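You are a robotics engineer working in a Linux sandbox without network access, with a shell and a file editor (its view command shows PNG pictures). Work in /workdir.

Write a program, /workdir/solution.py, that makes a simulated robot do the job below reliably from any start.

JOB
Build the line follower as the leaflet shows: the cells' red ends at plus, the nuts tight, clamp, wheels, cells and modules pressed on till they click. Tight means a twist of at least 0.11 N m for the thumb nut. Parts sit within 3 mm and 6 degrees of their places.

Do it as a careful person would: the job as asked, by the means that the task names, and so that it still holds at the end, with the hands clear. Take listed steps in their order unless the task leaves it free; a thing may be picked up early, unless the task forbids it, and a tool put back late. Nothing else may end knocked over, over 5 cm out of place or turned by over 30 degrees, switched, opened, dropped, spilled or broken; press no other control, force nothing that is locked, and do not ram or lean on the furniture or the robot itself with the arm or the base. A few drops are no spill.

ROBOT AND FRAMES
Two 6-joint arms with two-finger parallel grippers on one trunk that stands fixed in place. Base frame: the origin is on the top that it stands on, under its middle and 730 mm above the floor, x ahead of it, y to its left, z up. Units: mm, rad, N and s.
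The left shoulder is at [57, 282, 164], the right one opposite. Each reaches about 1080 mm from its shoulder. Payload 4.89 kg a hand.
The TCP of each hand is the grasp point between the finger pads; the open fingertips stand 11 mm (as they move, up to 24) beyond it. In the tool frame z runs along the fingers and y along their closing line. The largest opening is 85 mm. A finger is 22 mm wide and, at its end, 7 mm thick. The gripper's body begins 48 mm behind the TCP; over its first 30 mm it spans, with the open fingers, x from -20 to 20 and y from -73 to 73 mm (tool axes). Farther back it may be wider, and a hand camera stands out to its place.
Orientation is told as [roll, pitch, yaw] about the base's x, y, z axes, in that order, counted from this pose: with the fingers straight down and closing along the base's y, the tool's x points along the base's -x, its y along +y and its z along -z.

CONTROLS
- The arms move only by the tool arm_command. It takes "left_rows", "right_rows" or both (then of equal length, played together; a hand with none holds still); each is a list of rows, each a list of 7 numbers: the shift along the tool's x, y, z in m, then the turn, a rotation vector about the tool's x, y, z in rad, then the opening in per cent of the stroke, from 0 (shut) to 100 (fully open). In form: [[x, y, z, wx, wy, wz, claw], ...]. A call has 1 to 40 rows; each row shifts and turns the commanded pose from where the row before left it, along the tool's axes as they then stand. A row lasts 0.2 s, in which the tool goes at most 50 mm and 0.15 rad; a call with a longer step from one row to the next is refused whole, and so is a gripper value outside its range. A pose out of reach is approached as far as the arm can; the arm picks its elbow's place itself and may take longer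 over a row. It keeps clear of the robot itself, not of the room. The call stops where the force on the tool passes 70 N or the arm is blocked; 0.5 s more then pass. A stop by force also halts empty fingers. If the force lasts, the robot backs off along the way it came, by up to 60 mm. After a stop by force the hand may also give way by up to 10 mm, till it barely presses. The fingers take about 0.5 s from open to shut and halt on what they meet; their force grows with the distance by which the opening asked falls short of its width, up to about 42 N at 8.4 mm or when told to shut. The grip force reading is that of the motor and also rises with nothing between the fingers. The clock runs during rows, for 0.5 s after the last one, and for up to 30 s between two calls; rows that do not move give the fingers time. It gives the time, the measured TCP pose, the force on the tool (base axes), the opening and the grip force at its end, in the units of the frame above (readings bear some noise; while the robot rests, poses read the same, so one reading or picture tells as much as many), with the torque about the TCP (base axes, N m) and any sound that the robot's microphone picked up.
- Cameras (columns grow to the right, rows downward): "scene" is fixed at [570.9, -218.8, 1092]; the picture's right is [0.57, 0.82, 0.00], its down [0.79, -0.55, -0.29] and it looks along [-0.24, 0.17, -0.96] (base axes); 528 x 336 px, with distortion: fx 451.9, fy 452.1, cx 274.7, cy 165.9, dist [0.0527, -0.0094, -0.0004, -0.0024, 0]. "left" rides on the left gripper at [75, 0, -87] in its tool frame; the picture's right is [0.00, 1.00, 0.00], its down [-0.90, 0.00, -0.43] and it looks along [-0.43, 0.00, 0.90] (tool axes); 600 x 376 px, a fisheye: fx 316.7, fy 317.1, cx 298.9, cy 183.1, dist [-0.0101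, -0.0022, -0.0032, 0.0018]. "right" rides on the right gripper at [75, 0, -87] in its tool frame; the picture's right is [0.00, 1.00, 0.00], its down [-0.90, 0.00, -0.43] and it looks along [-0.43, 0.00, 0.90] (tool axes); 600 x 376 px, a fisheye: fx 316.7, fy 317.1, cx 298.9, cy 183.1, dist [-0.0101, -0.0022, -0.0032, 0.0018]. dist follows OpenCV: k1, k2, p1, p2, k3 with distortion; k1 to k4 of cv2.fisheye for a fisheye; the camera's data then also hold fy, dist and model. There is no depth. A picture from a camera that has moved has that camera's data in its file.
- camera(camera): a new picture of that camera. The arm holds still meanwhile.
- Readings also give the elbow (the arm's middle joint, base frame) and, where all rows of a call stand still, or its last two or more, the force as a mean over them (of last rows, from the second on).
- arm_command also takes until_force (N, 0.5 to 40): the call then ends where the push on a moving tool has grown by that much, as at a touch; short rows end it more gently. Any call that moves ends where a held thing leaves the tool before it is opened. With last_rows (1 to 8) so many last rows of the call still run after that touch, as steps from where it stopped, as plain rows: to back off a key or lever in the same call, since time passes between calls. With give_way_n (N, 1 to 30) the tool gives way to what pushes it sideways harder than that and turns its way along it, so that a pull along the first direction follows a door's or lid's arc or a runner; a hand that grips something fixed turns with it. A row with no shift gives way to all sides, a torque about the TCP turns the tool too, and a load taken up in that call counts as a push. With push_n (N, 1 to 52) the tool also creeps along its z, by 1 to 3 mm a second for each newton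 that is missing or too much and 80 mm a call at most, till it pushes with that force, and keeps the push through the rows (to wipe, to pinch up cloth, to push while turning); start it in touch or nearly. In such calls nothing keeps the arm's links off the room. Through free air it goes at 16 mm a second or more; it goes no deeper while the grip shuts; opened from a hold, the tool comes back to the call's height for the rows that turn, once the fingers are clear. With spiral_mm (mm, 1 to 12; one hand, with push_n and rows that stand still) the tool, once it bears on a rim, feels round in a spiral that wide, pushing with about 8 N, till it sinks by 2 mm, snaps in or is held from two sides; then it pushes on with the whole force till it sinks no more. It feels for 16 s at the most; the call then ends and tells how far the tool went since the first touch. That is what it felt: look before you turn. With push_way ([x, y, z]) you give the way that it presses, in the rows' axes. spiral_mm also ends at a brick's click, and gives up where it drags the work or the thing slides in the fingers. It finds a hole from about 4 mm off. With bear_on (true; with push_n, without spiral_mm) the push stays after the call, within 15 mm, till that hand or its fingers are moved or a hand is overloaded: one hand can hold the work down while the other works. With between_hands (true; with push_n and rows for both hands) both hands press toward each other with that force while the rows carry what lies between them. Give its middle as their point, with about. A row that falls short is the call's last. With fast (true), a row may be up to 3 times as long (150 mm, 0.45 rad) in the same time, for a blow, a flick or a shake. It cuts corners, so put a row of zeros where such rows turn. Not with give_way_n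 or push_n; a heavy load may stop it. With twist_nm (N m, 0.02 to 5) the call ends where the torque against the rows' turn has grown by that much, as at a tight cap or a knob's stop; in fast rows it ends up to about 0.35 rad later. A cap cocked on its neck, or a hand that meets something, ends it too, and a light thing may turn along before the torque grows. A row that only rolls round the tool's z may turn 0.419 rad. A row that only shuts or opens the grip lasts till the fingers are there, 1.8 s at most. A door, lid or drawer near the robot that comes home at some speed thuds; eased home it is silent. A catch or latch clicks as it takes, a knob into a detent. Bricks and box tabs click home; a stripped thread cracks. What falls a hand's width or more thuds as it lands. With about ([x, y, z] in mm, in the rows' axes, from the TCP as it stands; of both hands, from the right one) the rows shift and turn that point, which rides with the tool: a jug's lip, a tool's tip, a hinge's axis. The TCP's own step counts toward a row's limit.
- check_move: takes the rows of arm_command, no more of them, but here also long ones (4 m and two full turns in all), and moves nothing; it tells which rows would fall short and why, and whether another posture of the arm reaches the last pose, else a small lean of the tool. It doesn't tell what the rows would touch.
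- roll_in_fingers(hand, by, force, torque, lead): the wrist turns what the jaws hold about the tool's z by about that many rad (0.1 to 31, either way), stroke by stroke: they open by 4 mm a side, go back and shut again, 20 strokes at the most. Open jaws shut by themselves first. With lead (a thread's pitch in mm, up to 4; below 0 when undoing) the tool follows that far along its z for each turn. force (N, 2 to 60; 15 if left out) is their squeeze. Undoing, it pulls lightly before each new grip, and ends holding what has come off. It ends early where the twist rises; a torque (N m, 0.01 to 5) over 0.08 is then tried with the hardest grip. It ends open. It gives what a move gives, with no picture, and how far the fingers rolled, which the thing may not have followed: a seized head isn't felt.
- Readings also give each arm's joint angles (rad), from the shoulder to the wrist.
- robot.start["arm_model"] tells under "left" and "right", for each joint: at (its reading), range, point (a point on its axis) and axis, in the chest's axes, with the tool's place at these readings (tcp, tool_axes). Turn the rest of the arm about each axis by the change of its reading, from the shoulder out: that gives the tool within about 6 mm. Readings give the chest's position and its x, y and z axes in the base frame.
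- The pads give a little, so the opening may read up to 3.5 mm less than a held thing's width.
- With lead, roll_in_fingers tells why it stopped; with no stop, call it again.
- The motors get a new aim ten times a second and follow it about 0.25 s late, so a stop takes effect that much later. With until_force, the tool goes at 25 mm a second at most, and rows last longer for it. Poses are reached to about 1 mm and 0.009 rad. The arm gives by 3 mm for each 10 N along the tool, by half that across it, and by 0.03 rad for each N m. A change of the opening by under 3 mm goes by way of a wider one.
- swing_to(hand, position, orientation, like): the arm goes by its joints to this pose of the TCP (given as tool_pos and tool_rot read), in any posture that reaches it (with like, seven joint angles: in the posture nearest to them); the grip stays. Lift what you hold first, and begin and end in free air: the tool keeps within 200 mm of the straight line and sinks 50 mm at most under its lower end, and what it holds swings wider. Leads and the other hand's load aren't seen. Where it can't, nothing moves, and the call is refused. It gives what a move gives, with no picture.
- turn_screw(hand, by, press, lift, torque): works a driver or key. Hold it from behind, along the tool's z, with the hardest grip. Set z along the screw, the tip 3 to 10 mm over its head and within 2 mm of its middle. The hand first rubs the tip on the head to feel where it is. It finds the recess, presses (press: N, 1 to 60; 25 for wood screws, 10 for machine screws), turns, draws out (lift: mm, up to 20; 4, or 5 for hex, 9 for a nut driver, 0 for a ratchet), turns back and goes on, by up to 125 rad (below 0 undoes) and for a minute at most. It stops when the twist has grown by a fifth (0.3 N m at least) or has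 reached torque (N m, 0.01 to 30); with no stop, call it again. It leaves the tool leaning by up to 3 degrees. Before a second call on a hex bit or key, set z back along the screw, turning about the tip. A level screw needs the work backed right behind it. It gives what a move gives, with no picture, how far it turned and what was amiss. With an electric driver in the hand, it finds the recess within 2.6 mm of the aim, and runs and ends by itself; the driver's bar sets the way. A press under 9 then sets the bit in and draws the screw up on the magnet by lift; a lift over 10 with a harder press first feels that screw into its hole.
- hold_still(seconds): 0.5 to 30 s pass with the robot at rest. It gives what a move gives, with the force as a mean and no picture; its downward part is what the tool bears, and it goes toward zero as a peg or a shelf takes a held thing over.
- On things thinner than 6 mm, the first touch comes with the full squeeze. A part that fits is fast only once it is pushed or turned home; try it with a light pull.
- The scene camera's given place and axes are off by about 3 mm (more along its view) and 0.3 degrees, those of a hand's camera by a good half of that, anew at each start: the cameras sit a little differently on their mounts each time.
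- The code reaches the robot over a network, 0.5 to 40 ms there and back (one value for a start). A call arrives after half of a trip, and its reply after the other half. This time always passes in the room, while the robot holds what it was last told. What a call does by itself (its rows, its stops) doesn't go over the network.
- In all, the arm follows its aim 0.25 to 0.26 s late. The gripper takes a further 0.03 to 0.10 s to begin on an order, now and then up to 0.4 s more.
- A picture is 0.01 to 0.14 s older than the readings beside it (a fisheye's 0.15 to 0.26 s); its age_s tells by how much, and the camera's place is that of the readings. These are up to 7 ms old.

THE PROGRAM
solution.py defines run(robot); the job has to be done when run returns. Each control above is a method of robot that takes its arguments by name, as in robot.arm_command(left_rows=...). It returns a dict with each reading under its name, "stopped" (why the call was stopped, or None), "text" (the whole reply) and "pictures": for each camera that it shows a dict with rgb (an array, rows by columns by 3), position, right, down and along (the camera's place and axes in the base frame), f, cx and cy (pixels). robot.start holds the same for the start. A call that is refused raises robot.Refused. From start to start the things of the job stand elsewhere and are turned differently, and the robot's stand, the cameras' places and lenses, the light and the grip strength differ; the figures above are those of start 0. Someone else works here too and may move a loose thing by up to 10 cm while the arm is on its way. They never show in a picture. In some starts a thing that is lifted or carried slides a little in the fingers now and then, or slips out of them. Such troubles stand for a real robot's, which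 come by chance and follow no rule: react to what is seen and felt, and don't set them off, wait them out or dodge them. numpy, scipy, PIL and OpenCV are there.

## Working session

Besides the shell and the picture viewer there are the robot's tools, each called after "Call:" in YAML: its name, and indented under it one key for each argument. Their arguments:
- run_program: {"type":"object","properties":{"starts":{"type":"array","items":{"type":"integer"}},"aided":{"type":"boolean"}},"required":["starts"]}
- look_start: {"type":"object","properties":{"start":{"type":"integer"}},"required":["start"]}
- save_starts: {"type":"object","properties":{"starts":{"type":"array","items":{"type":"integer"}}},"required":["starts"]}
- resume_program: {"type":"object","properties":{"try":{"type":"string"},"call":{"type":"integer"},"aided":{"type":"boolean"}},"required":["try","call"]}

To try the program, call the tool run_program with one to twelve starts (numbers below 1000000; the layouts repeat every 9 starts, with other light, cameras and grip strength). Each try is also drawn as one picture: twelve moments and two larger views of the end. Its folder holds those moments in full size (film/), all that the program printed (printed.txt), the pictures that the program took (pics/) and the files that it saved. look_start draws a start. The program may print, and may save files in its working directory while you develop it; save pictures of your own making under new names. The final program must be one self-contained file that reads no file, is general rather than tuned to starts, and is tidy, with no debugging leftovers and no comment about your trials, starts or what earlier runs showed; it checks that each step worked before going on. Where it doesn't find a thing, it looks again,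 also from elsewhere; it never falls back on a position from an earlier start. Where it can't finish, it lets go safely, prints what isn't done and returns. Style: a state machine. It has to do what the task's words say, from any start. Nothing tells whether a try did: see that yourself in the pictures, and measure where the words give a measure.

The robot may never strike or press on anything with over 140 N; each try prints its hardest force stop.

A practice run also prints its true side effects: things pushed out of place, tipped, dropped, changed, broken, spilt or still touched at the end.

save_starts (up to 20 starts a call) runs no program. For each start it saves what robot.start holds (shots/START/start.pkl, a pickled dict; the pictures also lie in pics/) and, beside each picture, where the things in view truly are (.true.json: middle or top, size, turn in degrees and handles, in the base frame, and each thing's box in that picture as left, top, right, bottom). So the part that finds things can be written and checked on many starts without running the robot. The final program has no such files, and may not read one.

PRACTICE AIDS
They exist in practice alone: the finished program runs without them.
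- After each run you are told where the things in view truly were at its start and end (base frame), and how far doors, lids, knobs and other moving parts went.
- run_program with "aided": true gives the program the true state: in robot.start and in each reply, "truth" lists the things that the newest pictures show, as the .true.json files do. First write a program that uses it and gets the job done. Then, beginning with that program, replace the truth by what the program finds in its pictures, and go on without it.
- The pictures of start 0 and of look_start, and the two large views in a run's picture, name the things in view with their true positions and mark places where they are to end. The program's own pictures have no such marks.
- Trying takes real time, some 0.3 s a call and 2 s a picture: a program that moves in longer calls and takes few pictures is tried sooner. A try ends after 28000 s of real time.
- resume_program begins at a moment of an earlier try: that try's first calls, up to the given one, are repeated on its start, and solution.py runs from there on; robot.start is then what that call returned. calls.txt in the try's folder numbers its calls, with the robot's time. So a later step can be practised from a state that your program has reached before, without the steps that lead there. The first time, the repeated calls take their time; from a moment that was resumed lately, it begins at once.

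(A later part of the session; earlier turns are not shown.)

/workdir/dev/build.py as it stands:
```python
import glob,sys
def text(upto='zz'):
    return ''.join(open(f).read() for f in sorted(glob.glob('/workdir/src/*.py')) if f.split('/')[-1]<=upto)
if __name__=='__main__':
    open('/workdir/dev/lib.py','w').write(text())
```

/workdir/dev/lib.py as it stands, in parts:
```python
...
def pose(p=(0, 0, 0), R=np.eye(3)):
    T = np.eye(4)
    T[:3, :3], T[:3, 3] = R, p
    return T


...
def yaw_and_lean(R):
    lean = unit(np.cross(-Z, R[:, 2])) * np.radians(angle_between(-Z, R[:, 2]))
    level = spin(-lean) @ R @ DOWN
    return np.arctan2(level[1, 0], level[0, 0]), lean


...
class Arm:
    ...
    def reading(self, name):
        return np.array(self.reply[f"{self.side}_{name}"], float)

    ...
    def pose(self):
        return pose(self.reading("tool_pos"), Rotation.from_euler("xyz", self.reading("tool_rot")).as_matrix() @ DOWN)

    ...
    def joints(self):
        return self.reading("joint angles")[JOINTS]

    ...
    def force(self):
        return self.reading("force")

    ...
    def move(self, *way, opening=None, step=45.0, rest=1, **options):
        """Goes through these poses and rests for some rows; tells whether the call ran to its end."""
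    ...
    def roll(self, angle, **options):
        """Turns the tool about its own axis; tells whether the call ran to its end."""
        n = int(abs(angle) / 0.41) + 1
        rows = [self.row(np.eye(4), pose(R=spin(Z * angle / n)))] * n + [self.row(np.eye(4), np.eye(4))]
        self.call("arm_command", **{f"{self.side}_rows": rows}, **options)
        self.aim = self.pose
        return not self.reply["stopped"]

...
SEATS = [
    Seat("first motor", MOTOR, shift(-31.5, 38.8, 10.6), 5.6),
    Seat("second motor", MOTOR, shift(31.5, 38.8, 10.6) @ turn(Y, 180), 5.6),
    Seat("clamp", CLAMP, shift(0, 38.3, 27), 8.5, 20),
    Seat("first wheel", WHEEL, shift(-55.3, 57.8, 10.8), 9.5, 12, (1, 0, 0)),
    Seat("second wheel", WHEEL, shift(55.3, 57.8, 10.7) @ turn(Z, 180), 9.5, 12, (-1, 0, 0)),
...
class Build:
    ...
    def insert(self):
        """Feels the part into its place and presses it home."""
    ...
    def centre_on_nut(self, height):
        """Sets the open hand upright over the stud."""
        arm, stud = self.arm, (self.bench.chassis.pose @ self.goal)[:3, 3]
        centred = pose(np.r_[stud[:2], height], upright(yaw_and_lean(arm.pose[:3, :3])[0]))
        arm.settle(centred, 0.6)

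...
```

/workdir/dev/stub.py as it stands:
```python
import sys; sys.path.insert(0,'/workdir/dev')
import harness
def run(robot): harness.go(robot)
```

Call:
run_program:
  starts: [0,2]
  aided: true

```text
start 0: the program ran to its end; ended at 1390 s after 853 calls; force stops 0; side effects: none; picture: runs/028_start0/film.png
truly, at the start (base frame, mm): drive motor middle [203.0, -171.0, 20.0], turned 135.0 degrees; drive motor middle [482.0, 108.0, 20.0], turned 135.0 degrees; top deck middle [81.0, -209.0, 17.0], turned 45.0 degrees; deck pillar middle [173.0, -350.0, 27.0], turned 45.0 degrees; deck pillar middle [210.0, -313.0, 27.0], turned 45.0 degrees; deck pillar middle [247.0, -276.0, 27.0], turned 45.0 degrees; deck pillar middle [284.0, -240.0, 27.0], turned 45.0 degrees; motor clamp middle [468.0, 281.0, 14.0], turned 45.0 degrees; drive wheel middle [125.0, -100.0, 37.0], turned 135.0 degrees; drive wheel middle [411.0, 186.0, 37.0], turned 135.0 degrees; robot cell middle [508.0, 242.0, 18.0], turned 45.0 degrees; robot cell middle [547.0, 203.0, 18.0], turned -135.0 degrees; line sensor middle [336.0, -187.0, 15.0], turned 45.0 degrees; thumb nut middle [562.0, 18.0, 16.0], turned 45.0 degrees; thumb nut middle [599.0, 54.0, 16.0], turned 45.0 degrees; thumb nut middle [636.0, 91.0, 16.0], turned 45.0 degrees
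truly, at the end (base frame, mm): drive motor middle [280.0, -24.0, 39.0], turned 135.0 degrees; drive motor middle [336.0, 32.0, 39.0], turned 135.0 degrees; top deck middle [330.0, -18.0, 71.0], turned 45.0 degrees; deck pillar middle [358.0, -94.0, 46.0], turned 175.0 degrees; deck pillar middle [253.0, 11.0, 46.0], turned 67.0 degrees; motor clamp middle [308.0, 4.0, 56.0], turned 45.0 degrees; drive wheel middle [255.0, -22.0, 39.0], turned 135.0 degrees; drive wheel middle [334.0, 58.0, 39.0], turned 135.0 degrees; robot cell middle [345.0, -33.0, 40.0], turned 45.0 degrees; robot cell middle [367.0, -55.0, 39.0], turned 45.0 degrees; line sensor middle [399.0, -87.0, 34.0], turned 45.0 degrees; thumb nut middle [302.0, 59.0, 75.0], turned 45.0 degrees; thumb nut middle [253.0, 11.0, 75.0], turned 61.0 degrees; thumb nut middle [406.0, -46.0, 75.0], turned -5.0 degrees; thumb nut middle [358.0, -94.0, 75.0], turned -9.0 degrees; robot controller middle [330.0, -18.0, 79.0], turned 45.0 degrees
carry: the pillar slipped out
The line follower is built.
nut 0 width 22.3 force [ 0.3 -1.2  0.5] shut torque -0.03
   undo 0.032:-0.07 0.063:-0.02 0.091:-0.04 0.123:-0.03 0.152:-0.04 0.185:-0.01 0.210:-0.04 0.245:-0.03
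nut 1 width 22.4 force [-0.6 -0.1  1.9] shut torque 0.03
   tighten -0.026:0.07 -0.060:0.09 -0.089:0.09 -0.123:0.10 -0.150:0.11 -0.177:0.08 -0.210:0.13 -0.238:0.11
nut 2 width 21.9 force [ 0.6 -0.9  0.8] shut torque -0.00
   undo 0.033:-0.04 0.059:-0.03 0.094:0.00 0.120:-0.01 0.152:-0.01 0.182:-0.01 0.215:-0.00 0.241:-0.01
nut 3 width 22.2 force [-2.1  0.5  1. ] shut torque 0.06
   tighten -0.025:0.09 -0.053:0.10 -0.086:0.05 -0.116:0.03 -0.144:0.13 -0.175:0.26 -0.205:0.19 -0.234:0.23

start 2: the program ran to its end; ended at 1436 s after 882 calls; force stops 0; side effects: none; picture: runs/028_start2/film.png
truly, at the start (base frame, mm): drive motor middle [274.0, -100.0, 20.0], turned 135.0 degrees; drive motor middle [553.0, 179.0, 20.0], turned 135.0 degrees; top deck middle [152.0, -138.0, 17.0], turned 45.0 degrees; deck pillar middle [244.0, -279.0, 27.0], turned 45.0 degrees; deck pillar middle [281.0, -243.0, 27.0], turned 45.0 degrees; deck pillar middle [317.0, -206.0, 27.0], turned 45.0 degrees; deck pillar middle [354.0, -169.0, 27.0], turned 45.0 degrees; motor clamp middle [539.0, 352.0, 14.0], turned 45.0 degrees; drive wheel middle [196.0, -30.0, 37.0], turned 135.0 degrees; drive wheel middle [482.0, 257.0, 37.0], turned 135.0 degrees; robot cell middle [578.0, 313.0, 18.0], turned 45.0 degrees; robot cell middle [617.0, 274.0, 18.0], turned -135.0 degrees; line sensor middle [407.0, -117.0, 15.0], turned 45.0 degrees; thumb nut middle [633.0, 88.0, 16.0], turned 45.0 degrees; thumb nut middle [670.0, 125.0, 16.0], turned 45.0 degrees; thumb nut middle [706.0, 162.0, 16.0], turned 45.0 degrees
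truly, at the end (base frame, mm): drive motor middle [351.0, 47.0, 39.0], turned 135.0 degrees; drive motor middle [407.0, 103.0, 39.0], turned 135.0 degrees; top deck middle [401.0, 53.0, 71.0], turned 45.0 degrees; deck pillar middle [477.0, 24.0, 46.0], turned 64.0 degrees; deck pillar middle [429.0, -24.0, 46.0], turned 67.0 degrees; deck pillar middle [373.0, 129.0, 46.0], turned 40.0 degrees; deck pillar middle [324.0, 82.0, 46.0], turned 73.0 degrees; motor clamp middle [379.0, 75.0, 56.0], turned 45.0 degrees; drive wheel middle [325.0, 49.0, 39.0], turned 135.0 degrees; drive wheel middle [405.0, 129.0, 39.0], turned 135.0 degrees; robot cell middle [416.0, 38.0, 39.0], turned 45.0 degrees; robot cell middle [438.0, 16.0, 39.0], turned 45.0 degrees; line sensor middle [470.0, -16.0, 34.0], turned 45.0 degrees; thumb nut middle [372.0, 130.0, 75.0], turned 104.0 degrees; thumb nut middle [324.0, 82.0, 75.0], turned 46.0 degrees; thumb nut middle [477.0, 25.0, 75.0], turned 7.0 degrees
grasp: the motor slipped out
grasp: the thumb nut is not between the fingers
The line follower is built.
nut 0 width 22.3 force [-0.3  1.6 -0.5] shut torque 0.01
   undo 0.027:-0.03 0.054:-0.01 0.087:-0.03 0.113:-0.01 0.150:-0.00 0.176:-0.00 0.204:-0.01 0.233:-0.04
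nut 1 width 22.5 force [0.3 0.3 0.2] shut torque -0.02
   tighten -0.025:0.08 -0.058:0.11 -0.090:0.06 -0.119:0.10 -0.152:0.07 -0.175:0.07 -0.210:0.08 -0.238:0.09
nut 2 width 22.1 force [ 1.3 -1.2  0.5] shut torque 0.03
   undo 0.029:-0.03 0.060:0.02 0.087:-0.03 0.119:-0.02 0.144:-0.04 0.176:-0.05 0.207:-0.02 0.239:-0.04
nut 3 width 22.0 force [-2.5  1.1 -0.3] shut torque 0.12
   tighten -0.028:0.10 -0.056:0.13 -0.088:0.18 -0.119:0.09 -0.145:0.17 -0.178:0.14 -0.205:0.20 -0.234:0.20
```

```bash
cd /workdir && cp dev/solution_v1.py solution.py
```

```text
(no output)
```

```bash
cd /workdir && ls dev | tr '\n' ' '; echo; ls runs | tr '\n' ' ' | cut -c1-1500; echo; grep -h -A3 "stroke" runs/025_start23/log.txt | head -50; grep -l -i "torque" runs/*/printed.txt | head -20
```

```text
__pycache__ ba.py build.py cam.py cfg.py chassis.json d0.npy d2.npy e1.py e2.py e3.py e4.py e5.py ed.py ends.py final.py fit0.py fit_chassis.py fit_parts.py harness.py layout.py lg.py lib.py m.py m2.npy mont.py nuttest.py off.py ortho.py paints.pkl pfit.py phys.py poses7.pkl rd.py solution_v1.py stub.py t1.py t10.py t11.py t12.py t13.py t14.py t15.py t16.py t17.py t18.py t19.py t2.py t20.py t21.py t22.py t23.py t24.py t3.py t30.py t31.py t32.py t33.py t34.py t35.py t36.py t37.py t4.py t40.py t41.py t42.py t43.py t44.py t45.py t46.py t47.py t48.py t49.py t5.py t50.py t51.py t6.py t7.py t8.py t9.py tz.py xlib.py 
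002_start4 003_start0 004_start0 005_start0 006_start0 007_start2 008_start0 009_start0 010_start0 011_start0 012_start0 013_start0 014_start0 015_start0 016_start1 016_start2 017_start1 017_start2 017_start3 017_start4 017_start5 017_start7 017_start8 018_start1 019_start2 019_start3 020_start4 020_start5 021_start6 021_start7 021_start8 021_start9 022_start7 023_start7 024_start10 024_start11 024_start12 024_start13 024_start14 024_start15 024_start16 024_start17 024_start18 024_start19 024_start20 024_start21 025_start22 025_start23 025_start24 025_start25 025_start26 025_start27 025_start28 025_start29 025_start30 025_start31 025_start32 025_start33 026_start100 026_start101 026_start102 026_start103 026_start104 026_start105 026_start106 026_start107 026_start108 026_start109 026_start110 026_start111 027_start100 028_start0 028_start2 

    stroke 22.0 [0.1 -0.8 -0.8] [3.0 -4.0 2.0] None
    stroke 21.8 [3.4 2.4 0.0] [7.0 -7.0 0.0] None
    stroke 22.5 [1.0 -2.7 0.5] [-1.0 3.0 -2.0] None
    stroke 22.6 [-0.8 -3.4 0.6] [-6.0 4.0 3.0] None
    stroke 22.0 [0.1 0.8 -0.5] [-3.0 6.0 0.0] None
    stroke 21.4 [4.3 3.8 -0.1] [11.0 -5.0 2.0] None
    rolled 5.8 the twist at the wrist rose to the torque asked for
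  chassis [0.3 0.0 -0.0 0.0 -0.0 0.5] s0.19 p0.63 e0.53 g5909
  inspect [0.3 -0.0 -0.0 -0.0 0.0 -0.0] s1.00 p0.97 e0.67 g2461
--
    stroke 22.2 [2.9 1.5 1.1] [0.0 -3.0 1.0] None
    stroke 22.4 [-0.6 0.6 -0.3] [-2.0 -2.0 2.0] None
    stroke 22.0 [2.5 -1.1 0.9] [-3.0 -3.0 -4.0] None
    stroke 21.8 [3.2 -2.9 0.1] [-9.0 -9.0 -6.0] None
    stroke 21.9 [0.7 -0.8 0.3] [1.0 5.0 1.0] None
    stroke 22.0 [4.8 -1.4 1.6] [6.0 -7.0 1.0] None
    rolled 6.3 the twist at the wrist rose to the torque asked for
  chassis [0.5 -1.0 0.0 -0.0 -0.0 -0.4] s0.19 p0.74 e0.59 g8793
  inspect [-0.2 -0.6 -0.0 0.1 -0.0 0.0] s1.00 p0.98 e0.73 g3354
--
    stroke 22.6 [-2.3 -2.4 0.5] [-6.0 5.0 1.0] None
    stroke 22.3 [1.0 -3.5 -0.1] [-6.0 -4.0 3.0] None
    stroke 21.8 [-4.2 -2.2 -0.4] [-9.0 6.0 2.0] None
    stroke 22.4 [0.1 -0.6 -0.2] [-1.0 3.0 1.0] None
    stroke 22.4 [-0.9 -1.0 3.1] [-6.0 -1.0 -5.0] None
    stroke 21.9 [1.4 -3.5 -1.9] [-5.0 -3.0 0.0] None
    rolled 5.8 the twist at the wrist rose to the torque asked for
  chassis [-0.6 0.4 -0.0 0.0 -0.0 0.3] s0.10 p0.71 e0.62 g5277
  inspect [0.3 -0.8 0.0 -0.1 -0.0 -0.0] s1.00 p0.97 e0.62 g3052
--
    stroke 22.6 [-0.9 1.4 -1.4] [0.0 -3.0 -3.0] None
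    stroke 22.2 [-0.8 0.0 0.0] [-3.0 -3.0 -3.0] None
    stroke 22.0 [-0.4 0.0 -0.3] [-2.0 -5.0 -3.0] None
    stroke 21.4 [-2.2 -2.0 -0.2] [-3.0 6.0 5.0] None
    stroke 21.6 [0.6 0.9 0.9] [-1.0 0.0 -2.0] None
    stroke 22.1 [0.0 0.5 -0.4] [-1.0 0.0 1.0] None
    rolled 6.2 the twist at the wrist rose to the torque asked for
  chassis [-0.0 0.2 -0.0 0.0 -0.0 -0.4] s0.22 p0.74 e0.69 g9241
  inspect [-0.2 -0.7 -0.0 0.0 -0.0 -0.0] s1.00 p0.98 e0.64 g3542
runs/003_start0/printed.txt
runs/022_start7/printed.txt
runs/023_start7/printed.txt
runs/028_start0/printed.txt
runs/028_start2/printed.txt
```

```bash
cd /workdir && for r in 022_start7 023_start7; do echo "== $r"; cut -c1-400 runs/$r/printed.txt | head -60; done; grep -l roll_in_fingers runs/0[01]*/solution.py dev/e*.py; cat runs/023_start7/solution.py | head -70
```

```text
== 022_start7
t: 142.3
left_tool_pos: [292.8, 512.9, 485.9]
left_tool_rot: [1.302, -0.967, -0.014]
left_force: [0.0, -0.7, -0.5]
left_torque: [-0.03, -0.01, 0.02]
left_gripper_width: 85.1
left_grip_force: 0.1
left_joint angles: [0.033, -0.681, 0.0, 2.384, 2.627, 2.889, 0.044]
left_elbow: [-207.8, 422.7, 493.5]
right_tool_pos: [471.3, 283.6, 41.3]
right_tool_rot: [-0.003, 0.003, 0.784]
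right_force: [-0.4, 0.0, -0.1]
right_torque: [0.03, -0.03, 0.0]
right_gripper_width: 36.5
right_grip_force: 0.1
right_joint angles: [0.878, 0.92, 0.0, 1.011, 1.925, 1.573, 0.094]
right_elbow: [271.3, -155.0, 422.3]
right joints allow a turn about the tool's z of: [2.967, -3.142]
chest position: [-0.1, -0.2, 164.1]
chest axes: [[1.0, 0.0, 0.0], [0.0, 1.0, 0.0], [0.0, 0.0, 1.0]]
== 023_start7
t: 140.4
left_tool_pos: [292.8, 512.9, 485.9]
left_tool_rot: [1.302, -0.967, -0.014]
left_force: [0.0, -0.7, -0.5]
left_mean force: [-0.33, -0.06, 0.17]
left_torque: [0.03, 0.0, 0.01]
left_gripper_width: 85.1
left_grip_force: 0.0
left_joint angles: [0.033, -0.681, 0.0, 2.384, 2.627, 2.889, 0.044]
left_elbow: [-206.1, 421.2, 494.4]
right_tool_pos: [467.0, 281.0, 69.7]
right_tool_rot: [-0.004, 0.005, 0.784]
right_force: [0.8, -0.6, 0.0]
right_mean force: [0.16, -0.05, -0.32]
right_torque: [0.0, 0.0, 0.0]
right_gripper_width: 36.2
right_grip_force: 0.0
right_joint angles: [0.88, 0.883, 0.0, 1.005, 1.881, 1.573, 0.096]
right_elbow: [262.5, -162.2, 434.2]
right joints allow a turn about the tool's z of: [2.967, -3.142]
chest position: [-0.1, -0.2, 164.1]
chest axes: [[1.0, 0.0, 0.0], [0.0, 1.0, 0.0], [0.0, 0.0, 1.0]]
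runs/014_start0/solution.py
runs/015_start0/solution.py
def run(robot):
    print(robot.start["text"])
```

```bash
cd /workdir && for r in 014_start0 015_start0; do echo "== $r"; grep -n -B25 -A25 roll_in_fingers runs/$r/solution.py | cut -c1-220 | head -90; ls runs/$r; done; grep -n -i -E "nut|roll|twist" runs/015_start0/printed.txt | cut -c1-260 | head -60
```

```text
== 014_start0
10-    T=G(CH,(18,-45.3,19.5),180,0)
11-    a.travel(up(T,20),opening=0); a.pic()
12-    probe(a,T,18,forces=(8,14,20,30),st=3); a.move(up(a.aim,50)); a.pic()
13-    u,(x,y),pitch=-73.6,(-34,-65.7),22
14-    log('PILLAR')
15-    g=M@shift(u,-370,9+30)@ori(0,0)@turn(Z,180)@turn(Y,pitch)@shift(z=-tip(14)+8)
16-    a.pick(g,14,margin=14)
17-    T=CH@shift(x+.5,y-.5,30)@ori(180,0)@turn(Y,pitch)@shift(z=-tip(14)+8)
18-    a.above(T,50,pic=False)
19-    a.move(up(T,1),step=4,rest=1,until_force=6); a.say('down',T)
20-    a.release(22,T)
21-    log('DECK')
22-    rel=shift(0,0,4+5.5)@ori(180,0)@turn(Y,22)@shift(z=-tip(35.5))
23-    a.pick(M@shift(-91.3,-205.1,9)@rel,35.5,pic=True,lift=70)
24-    T=CH@shift(.5,8.3-.6,36)@rel
25-    a.above(T,14)
26-    probe(a,T,14,forces=(8,),st=2); a.pic(); a.release(44,T); a.pic()
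27-    for i,(u,(x,y)) in enumerate(((409.3,(34,-65.7)),(461,(-34,82.3)))):
28-        log('NUT')
29-        g=G(M,(u,-385,9+7),180,22)
30-        a.pick(g,22,pic=True)
31-        T=G(CH,(x+.5+i,y-.6,40+7),180,22)
32-        a.above(T,11)
33-        probe(a,T,11,forces=(5,),lim=4,st=2); a.pic()
34-        for k in range(3):
35:            a.call('roll_in_fingers',hand='right',by=20,force=15,torque=0.16,lead=0.8); a.aim=a.pose; a.opening=a.width; a.say('rolled',T); log(a.reply['text'][-420:], a.joints)
36-            if a.reply['stopped']: break
37-        a.release(34,T); a.pic()
calls.txt
film
film.png
log.txt
pics
printed.txt
solution.py
== 015_start0
1-import sys; sys.path.insert(0,'/workdir/dev')
2-from phys import *
3-def run(robot):
4-    a=H(robot,'right')
5-    for i,(u,(x,y)) in enumerate(((513.3,(-34,-65.7)),(565.6,(34,82.3)))):
6-        log('NUT')
7-        g=G(M,(u,-385.3,9+5),180,22)
8-        a.pick(g,22)
9-        T=G(CH,(x-.5+2*i,y-.4,40+5),180,22)
10-        a.above(T,11,pic=False)
11-        probe(a,T,11,forces=(5,),lim=4,st=3)
12-        for k in range(3):
13:            a.call('roll_in_fingers',hand='right',by=31,force=15,torque=0.2,lead=0.7); a.aim=a.pose; a.opening=a.width; a.say('rolled',T)
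14-            if 'stopped' in a.reply['text']: break
15-        log({k:v for k,v in a.reply.items() if not k.startswith(('left','right','chest','text','pic','truth'))})
16-        if i:
17-            for tq in (.2,.3,.4,.6):
18:                a.call('roll_in_fingers',hand='right',by=2,force=15,torque=tq,lead=0.7); a.aim=a.pose; a.opening=a.width; a.say('again %.2f'%tq,T)
19-        a.release(34,T)
20-    log('SONAR')
21-    a.pick(G(M,(334.2,-370.3-1.7,9+13),180,12),12,pic=True,margin=14)
22-    T=G(CH,(-.5,-60.7-1.7-.3,40+13),180,12)
23-    a.above(T,11); probe(a,T,11); a.pic(); a.release(22,T); a.pic()
24-    log('DRIVER')
25-    a.pick(G(M,(414,-332.7,9+3),180,19.5),19.5,pic=True)
26-    T=G(CH,(-.5,68.3-.3,40+3),180,19.5)
27-    a.above(T,11); probe(a,T,11); a.pic(); a.release(28,T); a.pic()
28-    log('CTL')
29-    a.pick(G(M,(529.5,-312.4,9+3),180,40),40,pic=True)
30-    T=G(CH,(-.5,8.3-.3,40+3),90,40)
31-    a.above(T,15); probe(a,T,15); a.pic(); a.release(50,T); a.pic()
32-    for xd in (90,180,-90):
33-        a.travel(G(CH,(0,0,110),xd,85,pitch=-10),opening=85); a.pic()
calls.txt
film
film.png
log.txt
pics
printed.txt
solution.py
```

```bash
cd /workdir && grep -n -i -E "nut|roll|twist|again|heard" runs/015_start0/log.txt | cut -c1-330 | head -40; echo; grep -n -i -E "nut|roll|twist|again|heard" runs/014_start0/log.txt | cut -c1-330 | head -30
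```

```text
1:NUT
11:rolled t 916.1 p [    1.3    -0.5     2.5    10.7    -2.1 -2974.5] F [0.1 0.6 0.2] M [ 0.01 -0.01  0.01] w 34.3 0.2 ['fingers rolled: 18.675', 'strokes: 7']
12:rolled t 982.7 p [    1.1    -0.2     1.3     5.9   -17.5 -2983.5] F [ 0.  -0.1 -0.2] M [-0.01  0.01  0.02] w 34.3 0.0 ['fingers rolled: 18.85', 'strokes: 7']
13:rolled t 1001.9 p [   1.1    0.     1.1   -8.3  -12.5 -492.6] F [-0.8 -0.6  0.4] M [-0.02  0.01  0.02] w 34.3 0.0 ['fingers rolled: 0.367', 'strokes: 2', 'stopped: the twist at the wrist rose to the torque asked for']
14:{'stopped': 'the twist at the wrist rose to the torque asked for', 't': 1001.9, 'taken': '', 'arm_model': {'left': {'at': [0.01902, -0.673, 0.0, 2.39721, 2.22442, 1.58005, 0.01676], 'range': [[-2.96706, 2.96706], [-1.65806, 1.95477], [0.0, 0.0], [0.03491, 2.86234], [-1.15192, 4.76475], [-2.96706, 2.96706], [-3.05433, 3.05433]
17:NUT
26:rolled t 1091.2 p [   -0.3     0.2     3.2    -7.7     7.8 -2632.5] F [-0.1 -0.7 -0.5] M [-0.02 -0.04  0.04] w 34.1 0.1 ['fingers rolled: 18.326', 'strokes: 7']
27:rolled t 1157.6 p [   -1.2     0.3     0.7    11.6    -6.9 -2644.5] F [ 0.3 -0.3 -0.4] M [0.01 0.02 0.04] w 34.1 0.1 ['fingers rolled: 18.85', 'strokes: 7']
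28:rolled t 1178.8 p [ -1.2   0.3   1.1  -2.7  -8.3 609.5] F [ 0.1 -0.1  0.3] M [ 0.    0.   -0.03] w 34.1 0.1 ['fingers rolled: 0.82', 'strokes: 2', 'stopped: the twist at the wrist rose to the torque asked for']
29:{'stopped': 'the twist at the wrist rose to the torque asked for', 't': 1178.8, 'taken': '', 'arm_model': {'left': {'at': [0.01902, -0.673, 0.0, 2.39721, 2.22442, 1.58005, 0.01676], 'range': [[-2.96706, 2.96706], [-1.65806, 1.95477], [0.0, 0.0], [0.03491, 2.86234], [-1.15192, 4.76475], [-2.96706, 2.96706], [-3.05433, 3.05433]
30:again 0.20 t 1189.7 p [ -1.2   0.1   1.2  -3.4  -6.3 579.5] F [-0.3  0.4 -0.2] M [0.01 0.01 0.02] w 34.1 0.0 ['fingers rolled: 0.035', 'strokes: 2', 'stopped: the twist at the wrist rose to the torque asked for']
31:again 0.30 t 1200.5 p [ -1.    0.1   1.1  -1.   -5.3 400.5] F [ 0.1  0.9 -0.2] M [-0.01 -0.03  0.  ] w 34.2 0.1 ['fingers rolled: 0.035', 'strokes: 2', 'stopped: the twist at the wrist rose to the torque asked for']
32:again 0.40 t 1211.5 p [ -0.7  -0.2   0.8  -2.4  -4.4 288.5] F [ 0.4  0.6 -0.3] M [ 0.03 -0.01 -0.03] w 34.2 0.1 ['fingers rolled: 0.035', 'strokes: 2', 'stopped: the twist at the wrist rose to the torque asked for']
33:again 0.60 t 1220.8 p [    0.7     0.5     0.6    -2.     -6.3 -1707.5] F [ 0.  -0.3 -0.7] M [-0.01 -0.02  0.  ] w 33.1 0.0 ['fingers rolled: 2.007', 'strokes: 2']
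49:  push 8 t 1251.8 p [ 0.  -0.6 -0.1 -7.  -5.  -1.5] F [-0.2 -3.9  5.1] M [-0.12  0.02 -0.02] w 13.5 41.5 ['heard: snap']
67:  push 14 t 1292.5 p [ 0.6 -0.8 -0.8 -7.  -4.   2.5] F [ 0.6 -2.2 11.5] M [-0.08  0.07  0.01] w 19.8 41.8 ['heard: snap']
82:  push 20 t 1330.0 p [ 1.2  0.5 -0.5 -0.  -6.  -0.7] F [ 4.9  5.2 10.5] M [-0.15  0.19  0.06] w 40.2 41.7 ['heard: snap']

6:  push 8 t 525.3 p [ -3.2  -0.    0.7  -4.  -10.    6.5] F [5.  2.3 3.2] M [0.01 0.   0.  ] w 55.7 41.4 ['heard: snap']
45:NUT
57:rolled t 698.6 p [    1.2    -0.3     2.4    -7.7     2.9 -2790.5] F [ 0.5 -0.4  1. ] M [ 0.01 -0.01  0.03] w 34.1 0.0 ['fingers rolled: 18.5', 'strokes: 7']
68:fingers rolled: 18.5
70:rolled t 765.8 p [    0.5    -1.      1.6    -8.      4.4 -2807.5] F [ 0.  -0.1  0.3] M [ 0.   -0.03  0.02] w 34.2 0.0 ['fingers rolled: 18.85', 'strokes: 7']
81:fingers rolled: 18.85
83:rolled t 785.9 p [   0.7   -0.6    1.9   -2.2    5.4 -322.5] F [-0.4 -0.8 -0.3] M [-0.02  0.02  0.01] w 32.8 0.0 ['fingers rolled: 0.367', 'strokes: 2', 'stopped: the twist at the wrist rose to the torque asked for']
93:fingers rolled: 0.367
95:stopped: the twist at the wrist rose to the torque asked for [0.56 0.19 2.03 2.22 1.57 0.1 ]
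98:NUT
109:rolled t 872.7 p [   -0.7    -0.4     2.1   -13.1    23.3 -2629.5] F [-0.6 -0.5 -0.2] M [-0.01 -0.01 -0.01] w 34.3 0.1 ['fingers rolled: 18.326', 'strokes: 7']
120:fingers rolled: 18.326
122:rolled t 940.5 p [    0.      0.2     2.7     5.9     4.3 -2638.5] F [-0.3  0.1 -1. ] M [-0.01 -0.01  0.03] w 34.2 0.0 ['fingers rolled: 18.85', 'strokes: 7']
133:fingers rolled: 18.85
135:rolled t 961.8 p [ -0.6   0.4   2.4   2.    6.2 714.5] F [-0.1  0.1  0. ] M [0.02 0.01 0.03] w 32.7 0.1 ['fingers rolled: 0.559', 'strokes: 2', 'stopped: the twist at the wrist rose to the torque asked for']
145:fingers rolled: 0.559
147:stopped: the twist at the wrist rose to the torque asked for [ 0.86  0.11  2.13  2.23  1.57 -0.64]
```

```bash
cd /workdir && cat > dev/nuttest2.py <<'E'
import sys; sys.path.insert(0,'/workdir/dev')
import lib
from lib import *
np.set_printoptions(precision=2,suppress=True,linewidth=200)
class B(Build):
    def next_seat(self):
        return next((s for s in SEATS[8:15] if s not in self.bench.fitted),None)
    def truth(self):
        r=self.arm.call('camera',camera='right'); p=(self.bench.chassis.pose@self.goal)[:3,3]
        t=min(r['truth'],key=lambda t:np.linalg.norm(t['centre']-p))
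        if not hasattr(self,'said'): self.said=1; print(t)
        return 'nut %s z %.2f'%(t.get('turn',t.get('yaw')),t['centre'][2])
    def yaw(self): return np.degrees(yaw_and_lean(self.arm.pose[:3,:3])[0])
    def tighten(self):
        arm=self.arm; first=self.next_seat() is SEATS[13]
        if first:
            nxt=Build.tighten(self); h=arm.pose[2,3]; print('after roll',self.truth(),'yaw %.1f'%self.yaw())
            for tw in (0.11,0.11,0.15,0.2,0.2,0.3,0.3,0.4):
                arm.move(opening=30); self.centre_on_nut(h); arm.move(opening=0,rest=3); y=self.yaw(); a=self.truth()
                r=arm.call('arm_command',right_rows=[[0,0,0,0,0,0.01,0]]*30,twist_nm=tw); arm.aim=arm.pose
                T=[arm.reading('torque')[2]]; b=self.truth()
                for _ in range(4):
                    arm.call('hold_still',seconds=0.5); T.append(arm.reading('torque')[2])
                print('twist',tw,'turned %.1f'%(self.yaw()-y),a,'->',b,'->',self.truth(),np.array(T),r['stopped'],[l for l in r['text'].split('\n') if 'heard' in l])
            print([l for l in arm.reply['text'].split('\n') if l.startswith('right')])
            arm.move(opening=30)
            return nxt
        call=arm.call
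        def c(control,**k):
            if control=='roll_in_fingers': raise StopIteration
            return call(control,**k)
        arm.call=c
        try: Build.tighten(self)
        except StopIteration: pass
        arm.call=call; h=arm.pose[2,3]
        for k in range(3):
            arm.move(opening=30); arm.roll(-2.7-arm.joints[5]); self.centre_on_nut(h); arm.move(opening=0,rest=3)
            for i in range(18):
                r=arm.call('arm_command',right_rows=[[0,0,0,0,0,0.05,0]]*6); arm.aim=arm.pose; t=arm.reading('torque')[2]
                print('yaw %.0f'%self.yaw(),self.truth(),'T %.2f %.2f'%(t,arm.reading('torque')[2]),'Fz %.1f'%arm.force[2],r['stopped'] or '',*[l for l in r['text'].split('\n') if 'heard' in l])
                if t>0.45: break
            h-=0.4
            if t>0.45: break
        arm.move(opening=30)
        return self.release
def run(robot):
    B(robot).run()
E
cp dev/nuttest2.py solution.py
```

```text
(no output)
```

Call:
run_program:
  starts: [1]
  aided: true

```text
start 1: the program ran to its end; ended at 653 s after 473 calls; force stops 0; side effects: none; picture: runs/029_start1/film.png
truly, at the start (base frame, mm): drive motor middle [203.0, -171.0, 20.0], turned 135.0 degrees; drive motor middle [482.0, 108.0, 20.0], turned 135.0 degrees; top deck middle [81.0, -209.0, 17.0], turned 45.0 degrees; deck pillar middle [173.0, -350.0, 27.0], turned 45.0 degrees; deck pillar middle [210.0, -313.0, 27.0], turned 45.0 degrees; deck pillar middle [247.0, -276.0, 27.0], turned 45.0 degrees; deck pillar middle [284.0, -240.0, 27.0], turned 45.0 degrees; motor clamp middle [468.0, 281.0, 14.0], turned 45.0 degrees; drive wheel middle [125.0, -100.0, 37.0], turned 135.0 degrees; drive wheel middle [411.0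, 186.0, 37.0], turned 135.0 degrees; robot cell middle [508.0, 242.0, 18.0], turned 45.0 degrees; robot cell middle [547.0, 203.0, 18.0], turned -135.0 degrees; line sensor middle [336.0, -187.0, 15.0], turned 45.0 degrees; thumb nut middle [562.0, 18.0, 16.0], turned 45.0 degrees; thumb nut middle [599.0, 54.0, 16.0], turned 45.0 degrees; thumb nut middle [636.0, 91.0, 16.0], turned 45.0 degrees
truly, at the end (base frame, mm): drive motor middle [203.0, -171.0, 20.0], turned 135.0 degrees; drive motor middle [482.0, 108.0, 20.0], turned 135.0 degrees; top deck middle [329.0, -18.0, 71.0], turned 44.0 degrees; deck pillar middle [302.0, 59.0, 46.0], turned 72.0 degrees; motor clamp middle [468.0, 281.0, 14.0], turned 45.0 degrees; drive wheel middle [125.0, -100.0, 37.0], turned 136.0 degrees; drive wheel middle [411.0, 186.0, 37.0], turned 134.0 degrees; robot cell middle [508.0, 242.0, 18.0], turned 45.0 degrees; robot cell middle [547.0, 203.0, 18.0], turned -135.0 degrees; line sensor middle [336.0, -188.0, 15.0], turned 45.0 degrees; thumb nut middle [562.0, 17.0, 16.0], turned 45.0 degrees; thumb nut middle [253.0, 12.0, 75.0], turned 28.0 degrees; thumb nut middle [636.0, 91.0, 16.0], turned 45.0 degrees; thumb nut middle [405.0, -47.0, 75.0], turned -22.0 degrees; robot controller middle [595.0, 154.0, 20.0], turned 135.0 degrees; power module middle [528.0, 59.0, 19.0], turned 45.0 degrees
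0 -> nut 35.0 z 75.00 [0.   0.04 0.01 0.   0.  ] None []
twist 0.4 turned -10.1 nut 36.0 z 75.00 -> nut 28.0 z 75.00 -> nut 28.0 z 75.00 [ 0.01 -0.02 -0.03 -0.03  0.03] None []
[]
yaw 170 nut 63.0 z 46.00 T 0.03 0.03 Fz 0.1 
yaw 152 nut 63.0 z 46.00 T 0.01 0.01 Fz 0.2 
yaw 135 nut 63.0 z 46.00 T 0.04 0.04 Fz -0.5 
yaw 118 nut 63.0 z 46.00 T 0.01 0.01 Fz 0.8 
yaw 101 nut 63.0 z 46.00 T 0.01 0.01 Fz 0.0 
yaw 84 nut 63.0 z 47.00 T 0.03 0.03 Fz 1.1 
yaw 67 nut 63.0 z 46.00 T 0.01 0.01 Fz 0.3 
yaw 50 nut 63.0 z 46.00 T 0.04 0.04 Fz 0.1 
yaw 32 nut 63.0 z 46.00 T 0.03 0.03 Fz 1.1 
yaw 15 nut 63.0 z 47.00 T 0.03 0.03 Fz 0.2 
yaw -2 nut 63.0 z 46.00 T 0.00 0.00 Fz -0.3 
yaw -19 nut 63.0 z 47.00 T 0.03 0.03 Fz 0.4 
yaw -36 nut 63.0 z 46.00 T -0.05 -0.05 Fz -0.6 
yaw -54 nut 63.0 z 46.00 T 0.00 0.00 Fz 0.4 
yaw -71 nut 63.0 z 46.00 T 0.02 0.02 Fz -1.5 
yaw -88 nut 63.0 z 46.00 T -0.03 -0.03 Fz 0.3 
yaw -105 nut 63.0 z 46.00 T 0.01 0.01 Fz -0.1 
yaw -122 nut 63.0 z 46.00 T 0.04 0.04 Fz 0.6 
yaw 169 nut 63.0 z 46.00 T 0.04 0.04 Fz -0.2 
yaw 153 nut 63.0 z 46.00 T 0.18 0.18 Fz -0.7 
yaw 136 nut 63.0 z 46.00 T 0.34 0.34 Fz 0.5 
yaw 118 nut 63.0 z 46.00 T 0.40 0.40 Fz 3.4 
yaw 101 nut 63.0 z 46.00 T 0.15 0.15 Fz 6.3 
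yaw 84 nut 63.0 z 46.00 T 0.33 0.33 Fz 5.4 
yaw 67 nut 63.0 z 46.00 T 0.11 0.11 Fz 2.7 
yaw 50 nut 63.0 z 46.00 T 0.30 0.30 Fz 3.2 
yaw 33 nut 63.0 z 46.00 T 0.29 0.29 Fz 3.8 
yaw 15 nut 63.0 z 46.00 T 0.22 0.22 Fz 4.4 
yaw -2 nut 63.0 z 46.00 T 0.42 0.42 Fz 2.8 
yaw -19 nut 63.0 z 46.00 T 0.23 0.23 Fz 3.9 
yaw -36 nut 63.0 z 46.00 T 0.39 0.39 Fz 5.2 
yaw -54 nut 63.0 z 46.00 T 0.14 0.14 Fz 4.3 
yaw -70 nut 63.0 z 46.00 T 0.31 0.31 Fz 4.6 
yaw -88 nut 63.0 z 46.00 T 0.18 0.18 Fz 3.0 
yaw -105 nut 63.0 z 46.00 T 0.27 0.27 Fz 3.6 
yaw -122 nut 63.0 z 46.00 T 0.34 0.34 Fz 5.7 
yaw 170 nut 63.0 z 46.00 T 0.31 0.31 Fz 2.4 
yaw 152 nut 63.0 z 46.00 T 0.15 0.15 Fz 5.1 
yaw 135 nut 63.0 z 46.00 T 0.29 0.29 Fz 4.3 
yaw 118 nut 63.0 z 46.00 T 0.22 0.22 Fz 3.3 
yaw 101 nut 63.0 z 46.00 T 0.23 0.23 Fz 4.1 
yaw 84 nut 63.0 z 46.00 T 0.42 0.42 Fz 4.9 
yaw 66 nut 63.0 z 46.00 T 0.19 0.19 Fz 4.8 
yaw 50 nut 63.0 z 46.00 T 0.36 0.36 Fz 4.9 
yaw 32 nut 63.0 z 46.00 T 0.17 0.17 Fz 5.1 
yaw 15 nut 63.0 z 46.00 T 0.31 0.31 Fz 4.5 
yaw -2 nut 63.0 z 46.00 T 0.17 0.17 Fz 4.3 
yaw -19 nut 63.0 z 46.00 T 0.27 0.27 Fz 6.0 
yaw -36 nut 63.0 z 46.00 T 0.32 0.32 Fz 6.2 
yaw -54 nut 63.0 z 46.00 T 0.21 0.21 Fz 5.5 
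yaw -71 nut 63.0 z 46.00 T 0.48 0.48 Fz 4.6 
The line follower is built.
```

```bash
cd /workdir && cp dev/solution_v1.py solution.py
```

```text
(no output)
```

```bash
cd /workdir && head -14 runs/029_start1/printed.txt | cut -c1-420
```

```text
{'name': 'thumb nut', 'centre': [253.0, 11.0, 75.0], 'size': [23.0, 23.0, 14.0], 'yaw': 41.0, 'tilt': 0, 'foot_top_z': [68.0, 82.0]}
after roll nut 41.0 z 75.00 yaw 56.6
twist 0.11 turned -0.9 nut 41.0 z 75.00 -> nut 41.0 z 75.00 -> nut 41.0 z 75.00 [-0.01 -0.01  0.03  0.01  0.02] None []
twist 0.11 turned -0.2 nut 41.0 z 75.00 -> nut 41.0 z 75.00 -> nut 41.0 z 75.00 [-0.03 -0.05 -0.06 -0.02  0.01] None []
twist 0.15 turned -0.4 nut 41.0 z 75.00 -> nut 41.0 z 75.00 -> nut 41.0 z 75.00 [ 0.    0.01 -0.05 -0.03 -0.01] None []
twist 0.2 turned -0.6 nut 41.0 z 75.00 -> nut 40.0 z 75.00 -> nut 40.0 z 75.00 [ 0.   -0.02 -0.01 -0.01 -0.02] None []
twist 0.2 turned -0.3 nut 40.0 z 75.00 -> nut 40.0 z 75.00 -> nut 40.0 z 75.00 [-0.06  0.   -0.02 -0.03 -0.01] None []
twist 0.3 turned -5.3 nut 40.0 z 75.00 -> nut 36.0 z 75.00 -> nut 36.0 z 75.00 [-0.01  0.03  0.03 -0.03 -0.02] None []
twist 0.3 turned -0.4 nut 36.0 z 75.00 -> nut 35.0 z 75.00 -> nut 35.0 z 75.00 [0.   0.04 0.01 0.   0.  ] None []
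twist 0.4 turned -10.1 nut 36.0 z 75.00 -> nut 28.0 z 75.00 -> nut 28.0 z 75.00 [ 0.01 -0.02 -0.03 -0.03  0.03] None []
[]
yaw 170 nut 63.0 z 46.00 T 0.03 0.03 Fz 0.1 
yaw 152 nut 63.0 z 46.00 T 0.01 0.01 Fz 0.2 
yaw 135 nut 63.0 z 46.00 T 0.04 0.04 Fz -0.5 
```

```bash
cd /workdir/dev && cat lg.py && python final.py stub && cat cfg.py
```

```text
"""compact log: python lg.py RUN [START] -> one line per step, anomalies in full"""
import sys,glob,re
import numpy as np
for d in sorted(glob.glob('/workdir/runs/%03d_start%s'%(int(sys.argv[1]),sys.argv[2] if len(sys.argv)>2 else '*'))):
    L=open(d+'/log.txt').read().split('\n'); print('==',d[-10:]); blocks=[]
    for l in L:
        if l.startswith('choose') and (not blocks or re.sub(' t=.*','',l)!=re.sub(' t=.*','',blocks[-1][0])): blocks.append([l])
        elif blocks: blocks[-1].append(l)
        elif l.startswith('!!'): print(l)
    out=[]
    for b in blocks:
        name=re.sub('choose | t=.*','',b[0]); txt='\n'.join(b); fl=[]
        for l in b:
            if l.startswith(('!!','Trace','  File')) or 'Error' in l or 'true slide' in l or 'forgot' in l or 'found' in l or ' call ' in l or 'aside' in l or 'DROP' in l or 'lost' in l: fl.append(re.sub(' +',' ',l)[:int(sys.argv[3]) if len(sys.argv)>3 else 90])
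            if 'in hand' in l:
                v=np.array(re.search(r'\[(.*?)\]',l).group(1).split(),float)
                if np.abs(v).max()>1.5: fl.append(l.strip())
        n=txt.count(' touch '); h=txt.count(' hover ')
        if fl or n>1 or h>1: out.append('  %s: touches %d hovers %d; '%(name,n,h)+';'.join(fl))
    print('\n'.join(out)); print('  last:',[l for l in L if 'real=' in l][-1])
DROP=0.3; OVER=0.25; FIRST=[0,0,2,5,8,12]; MOST_SETBACKS=6
```

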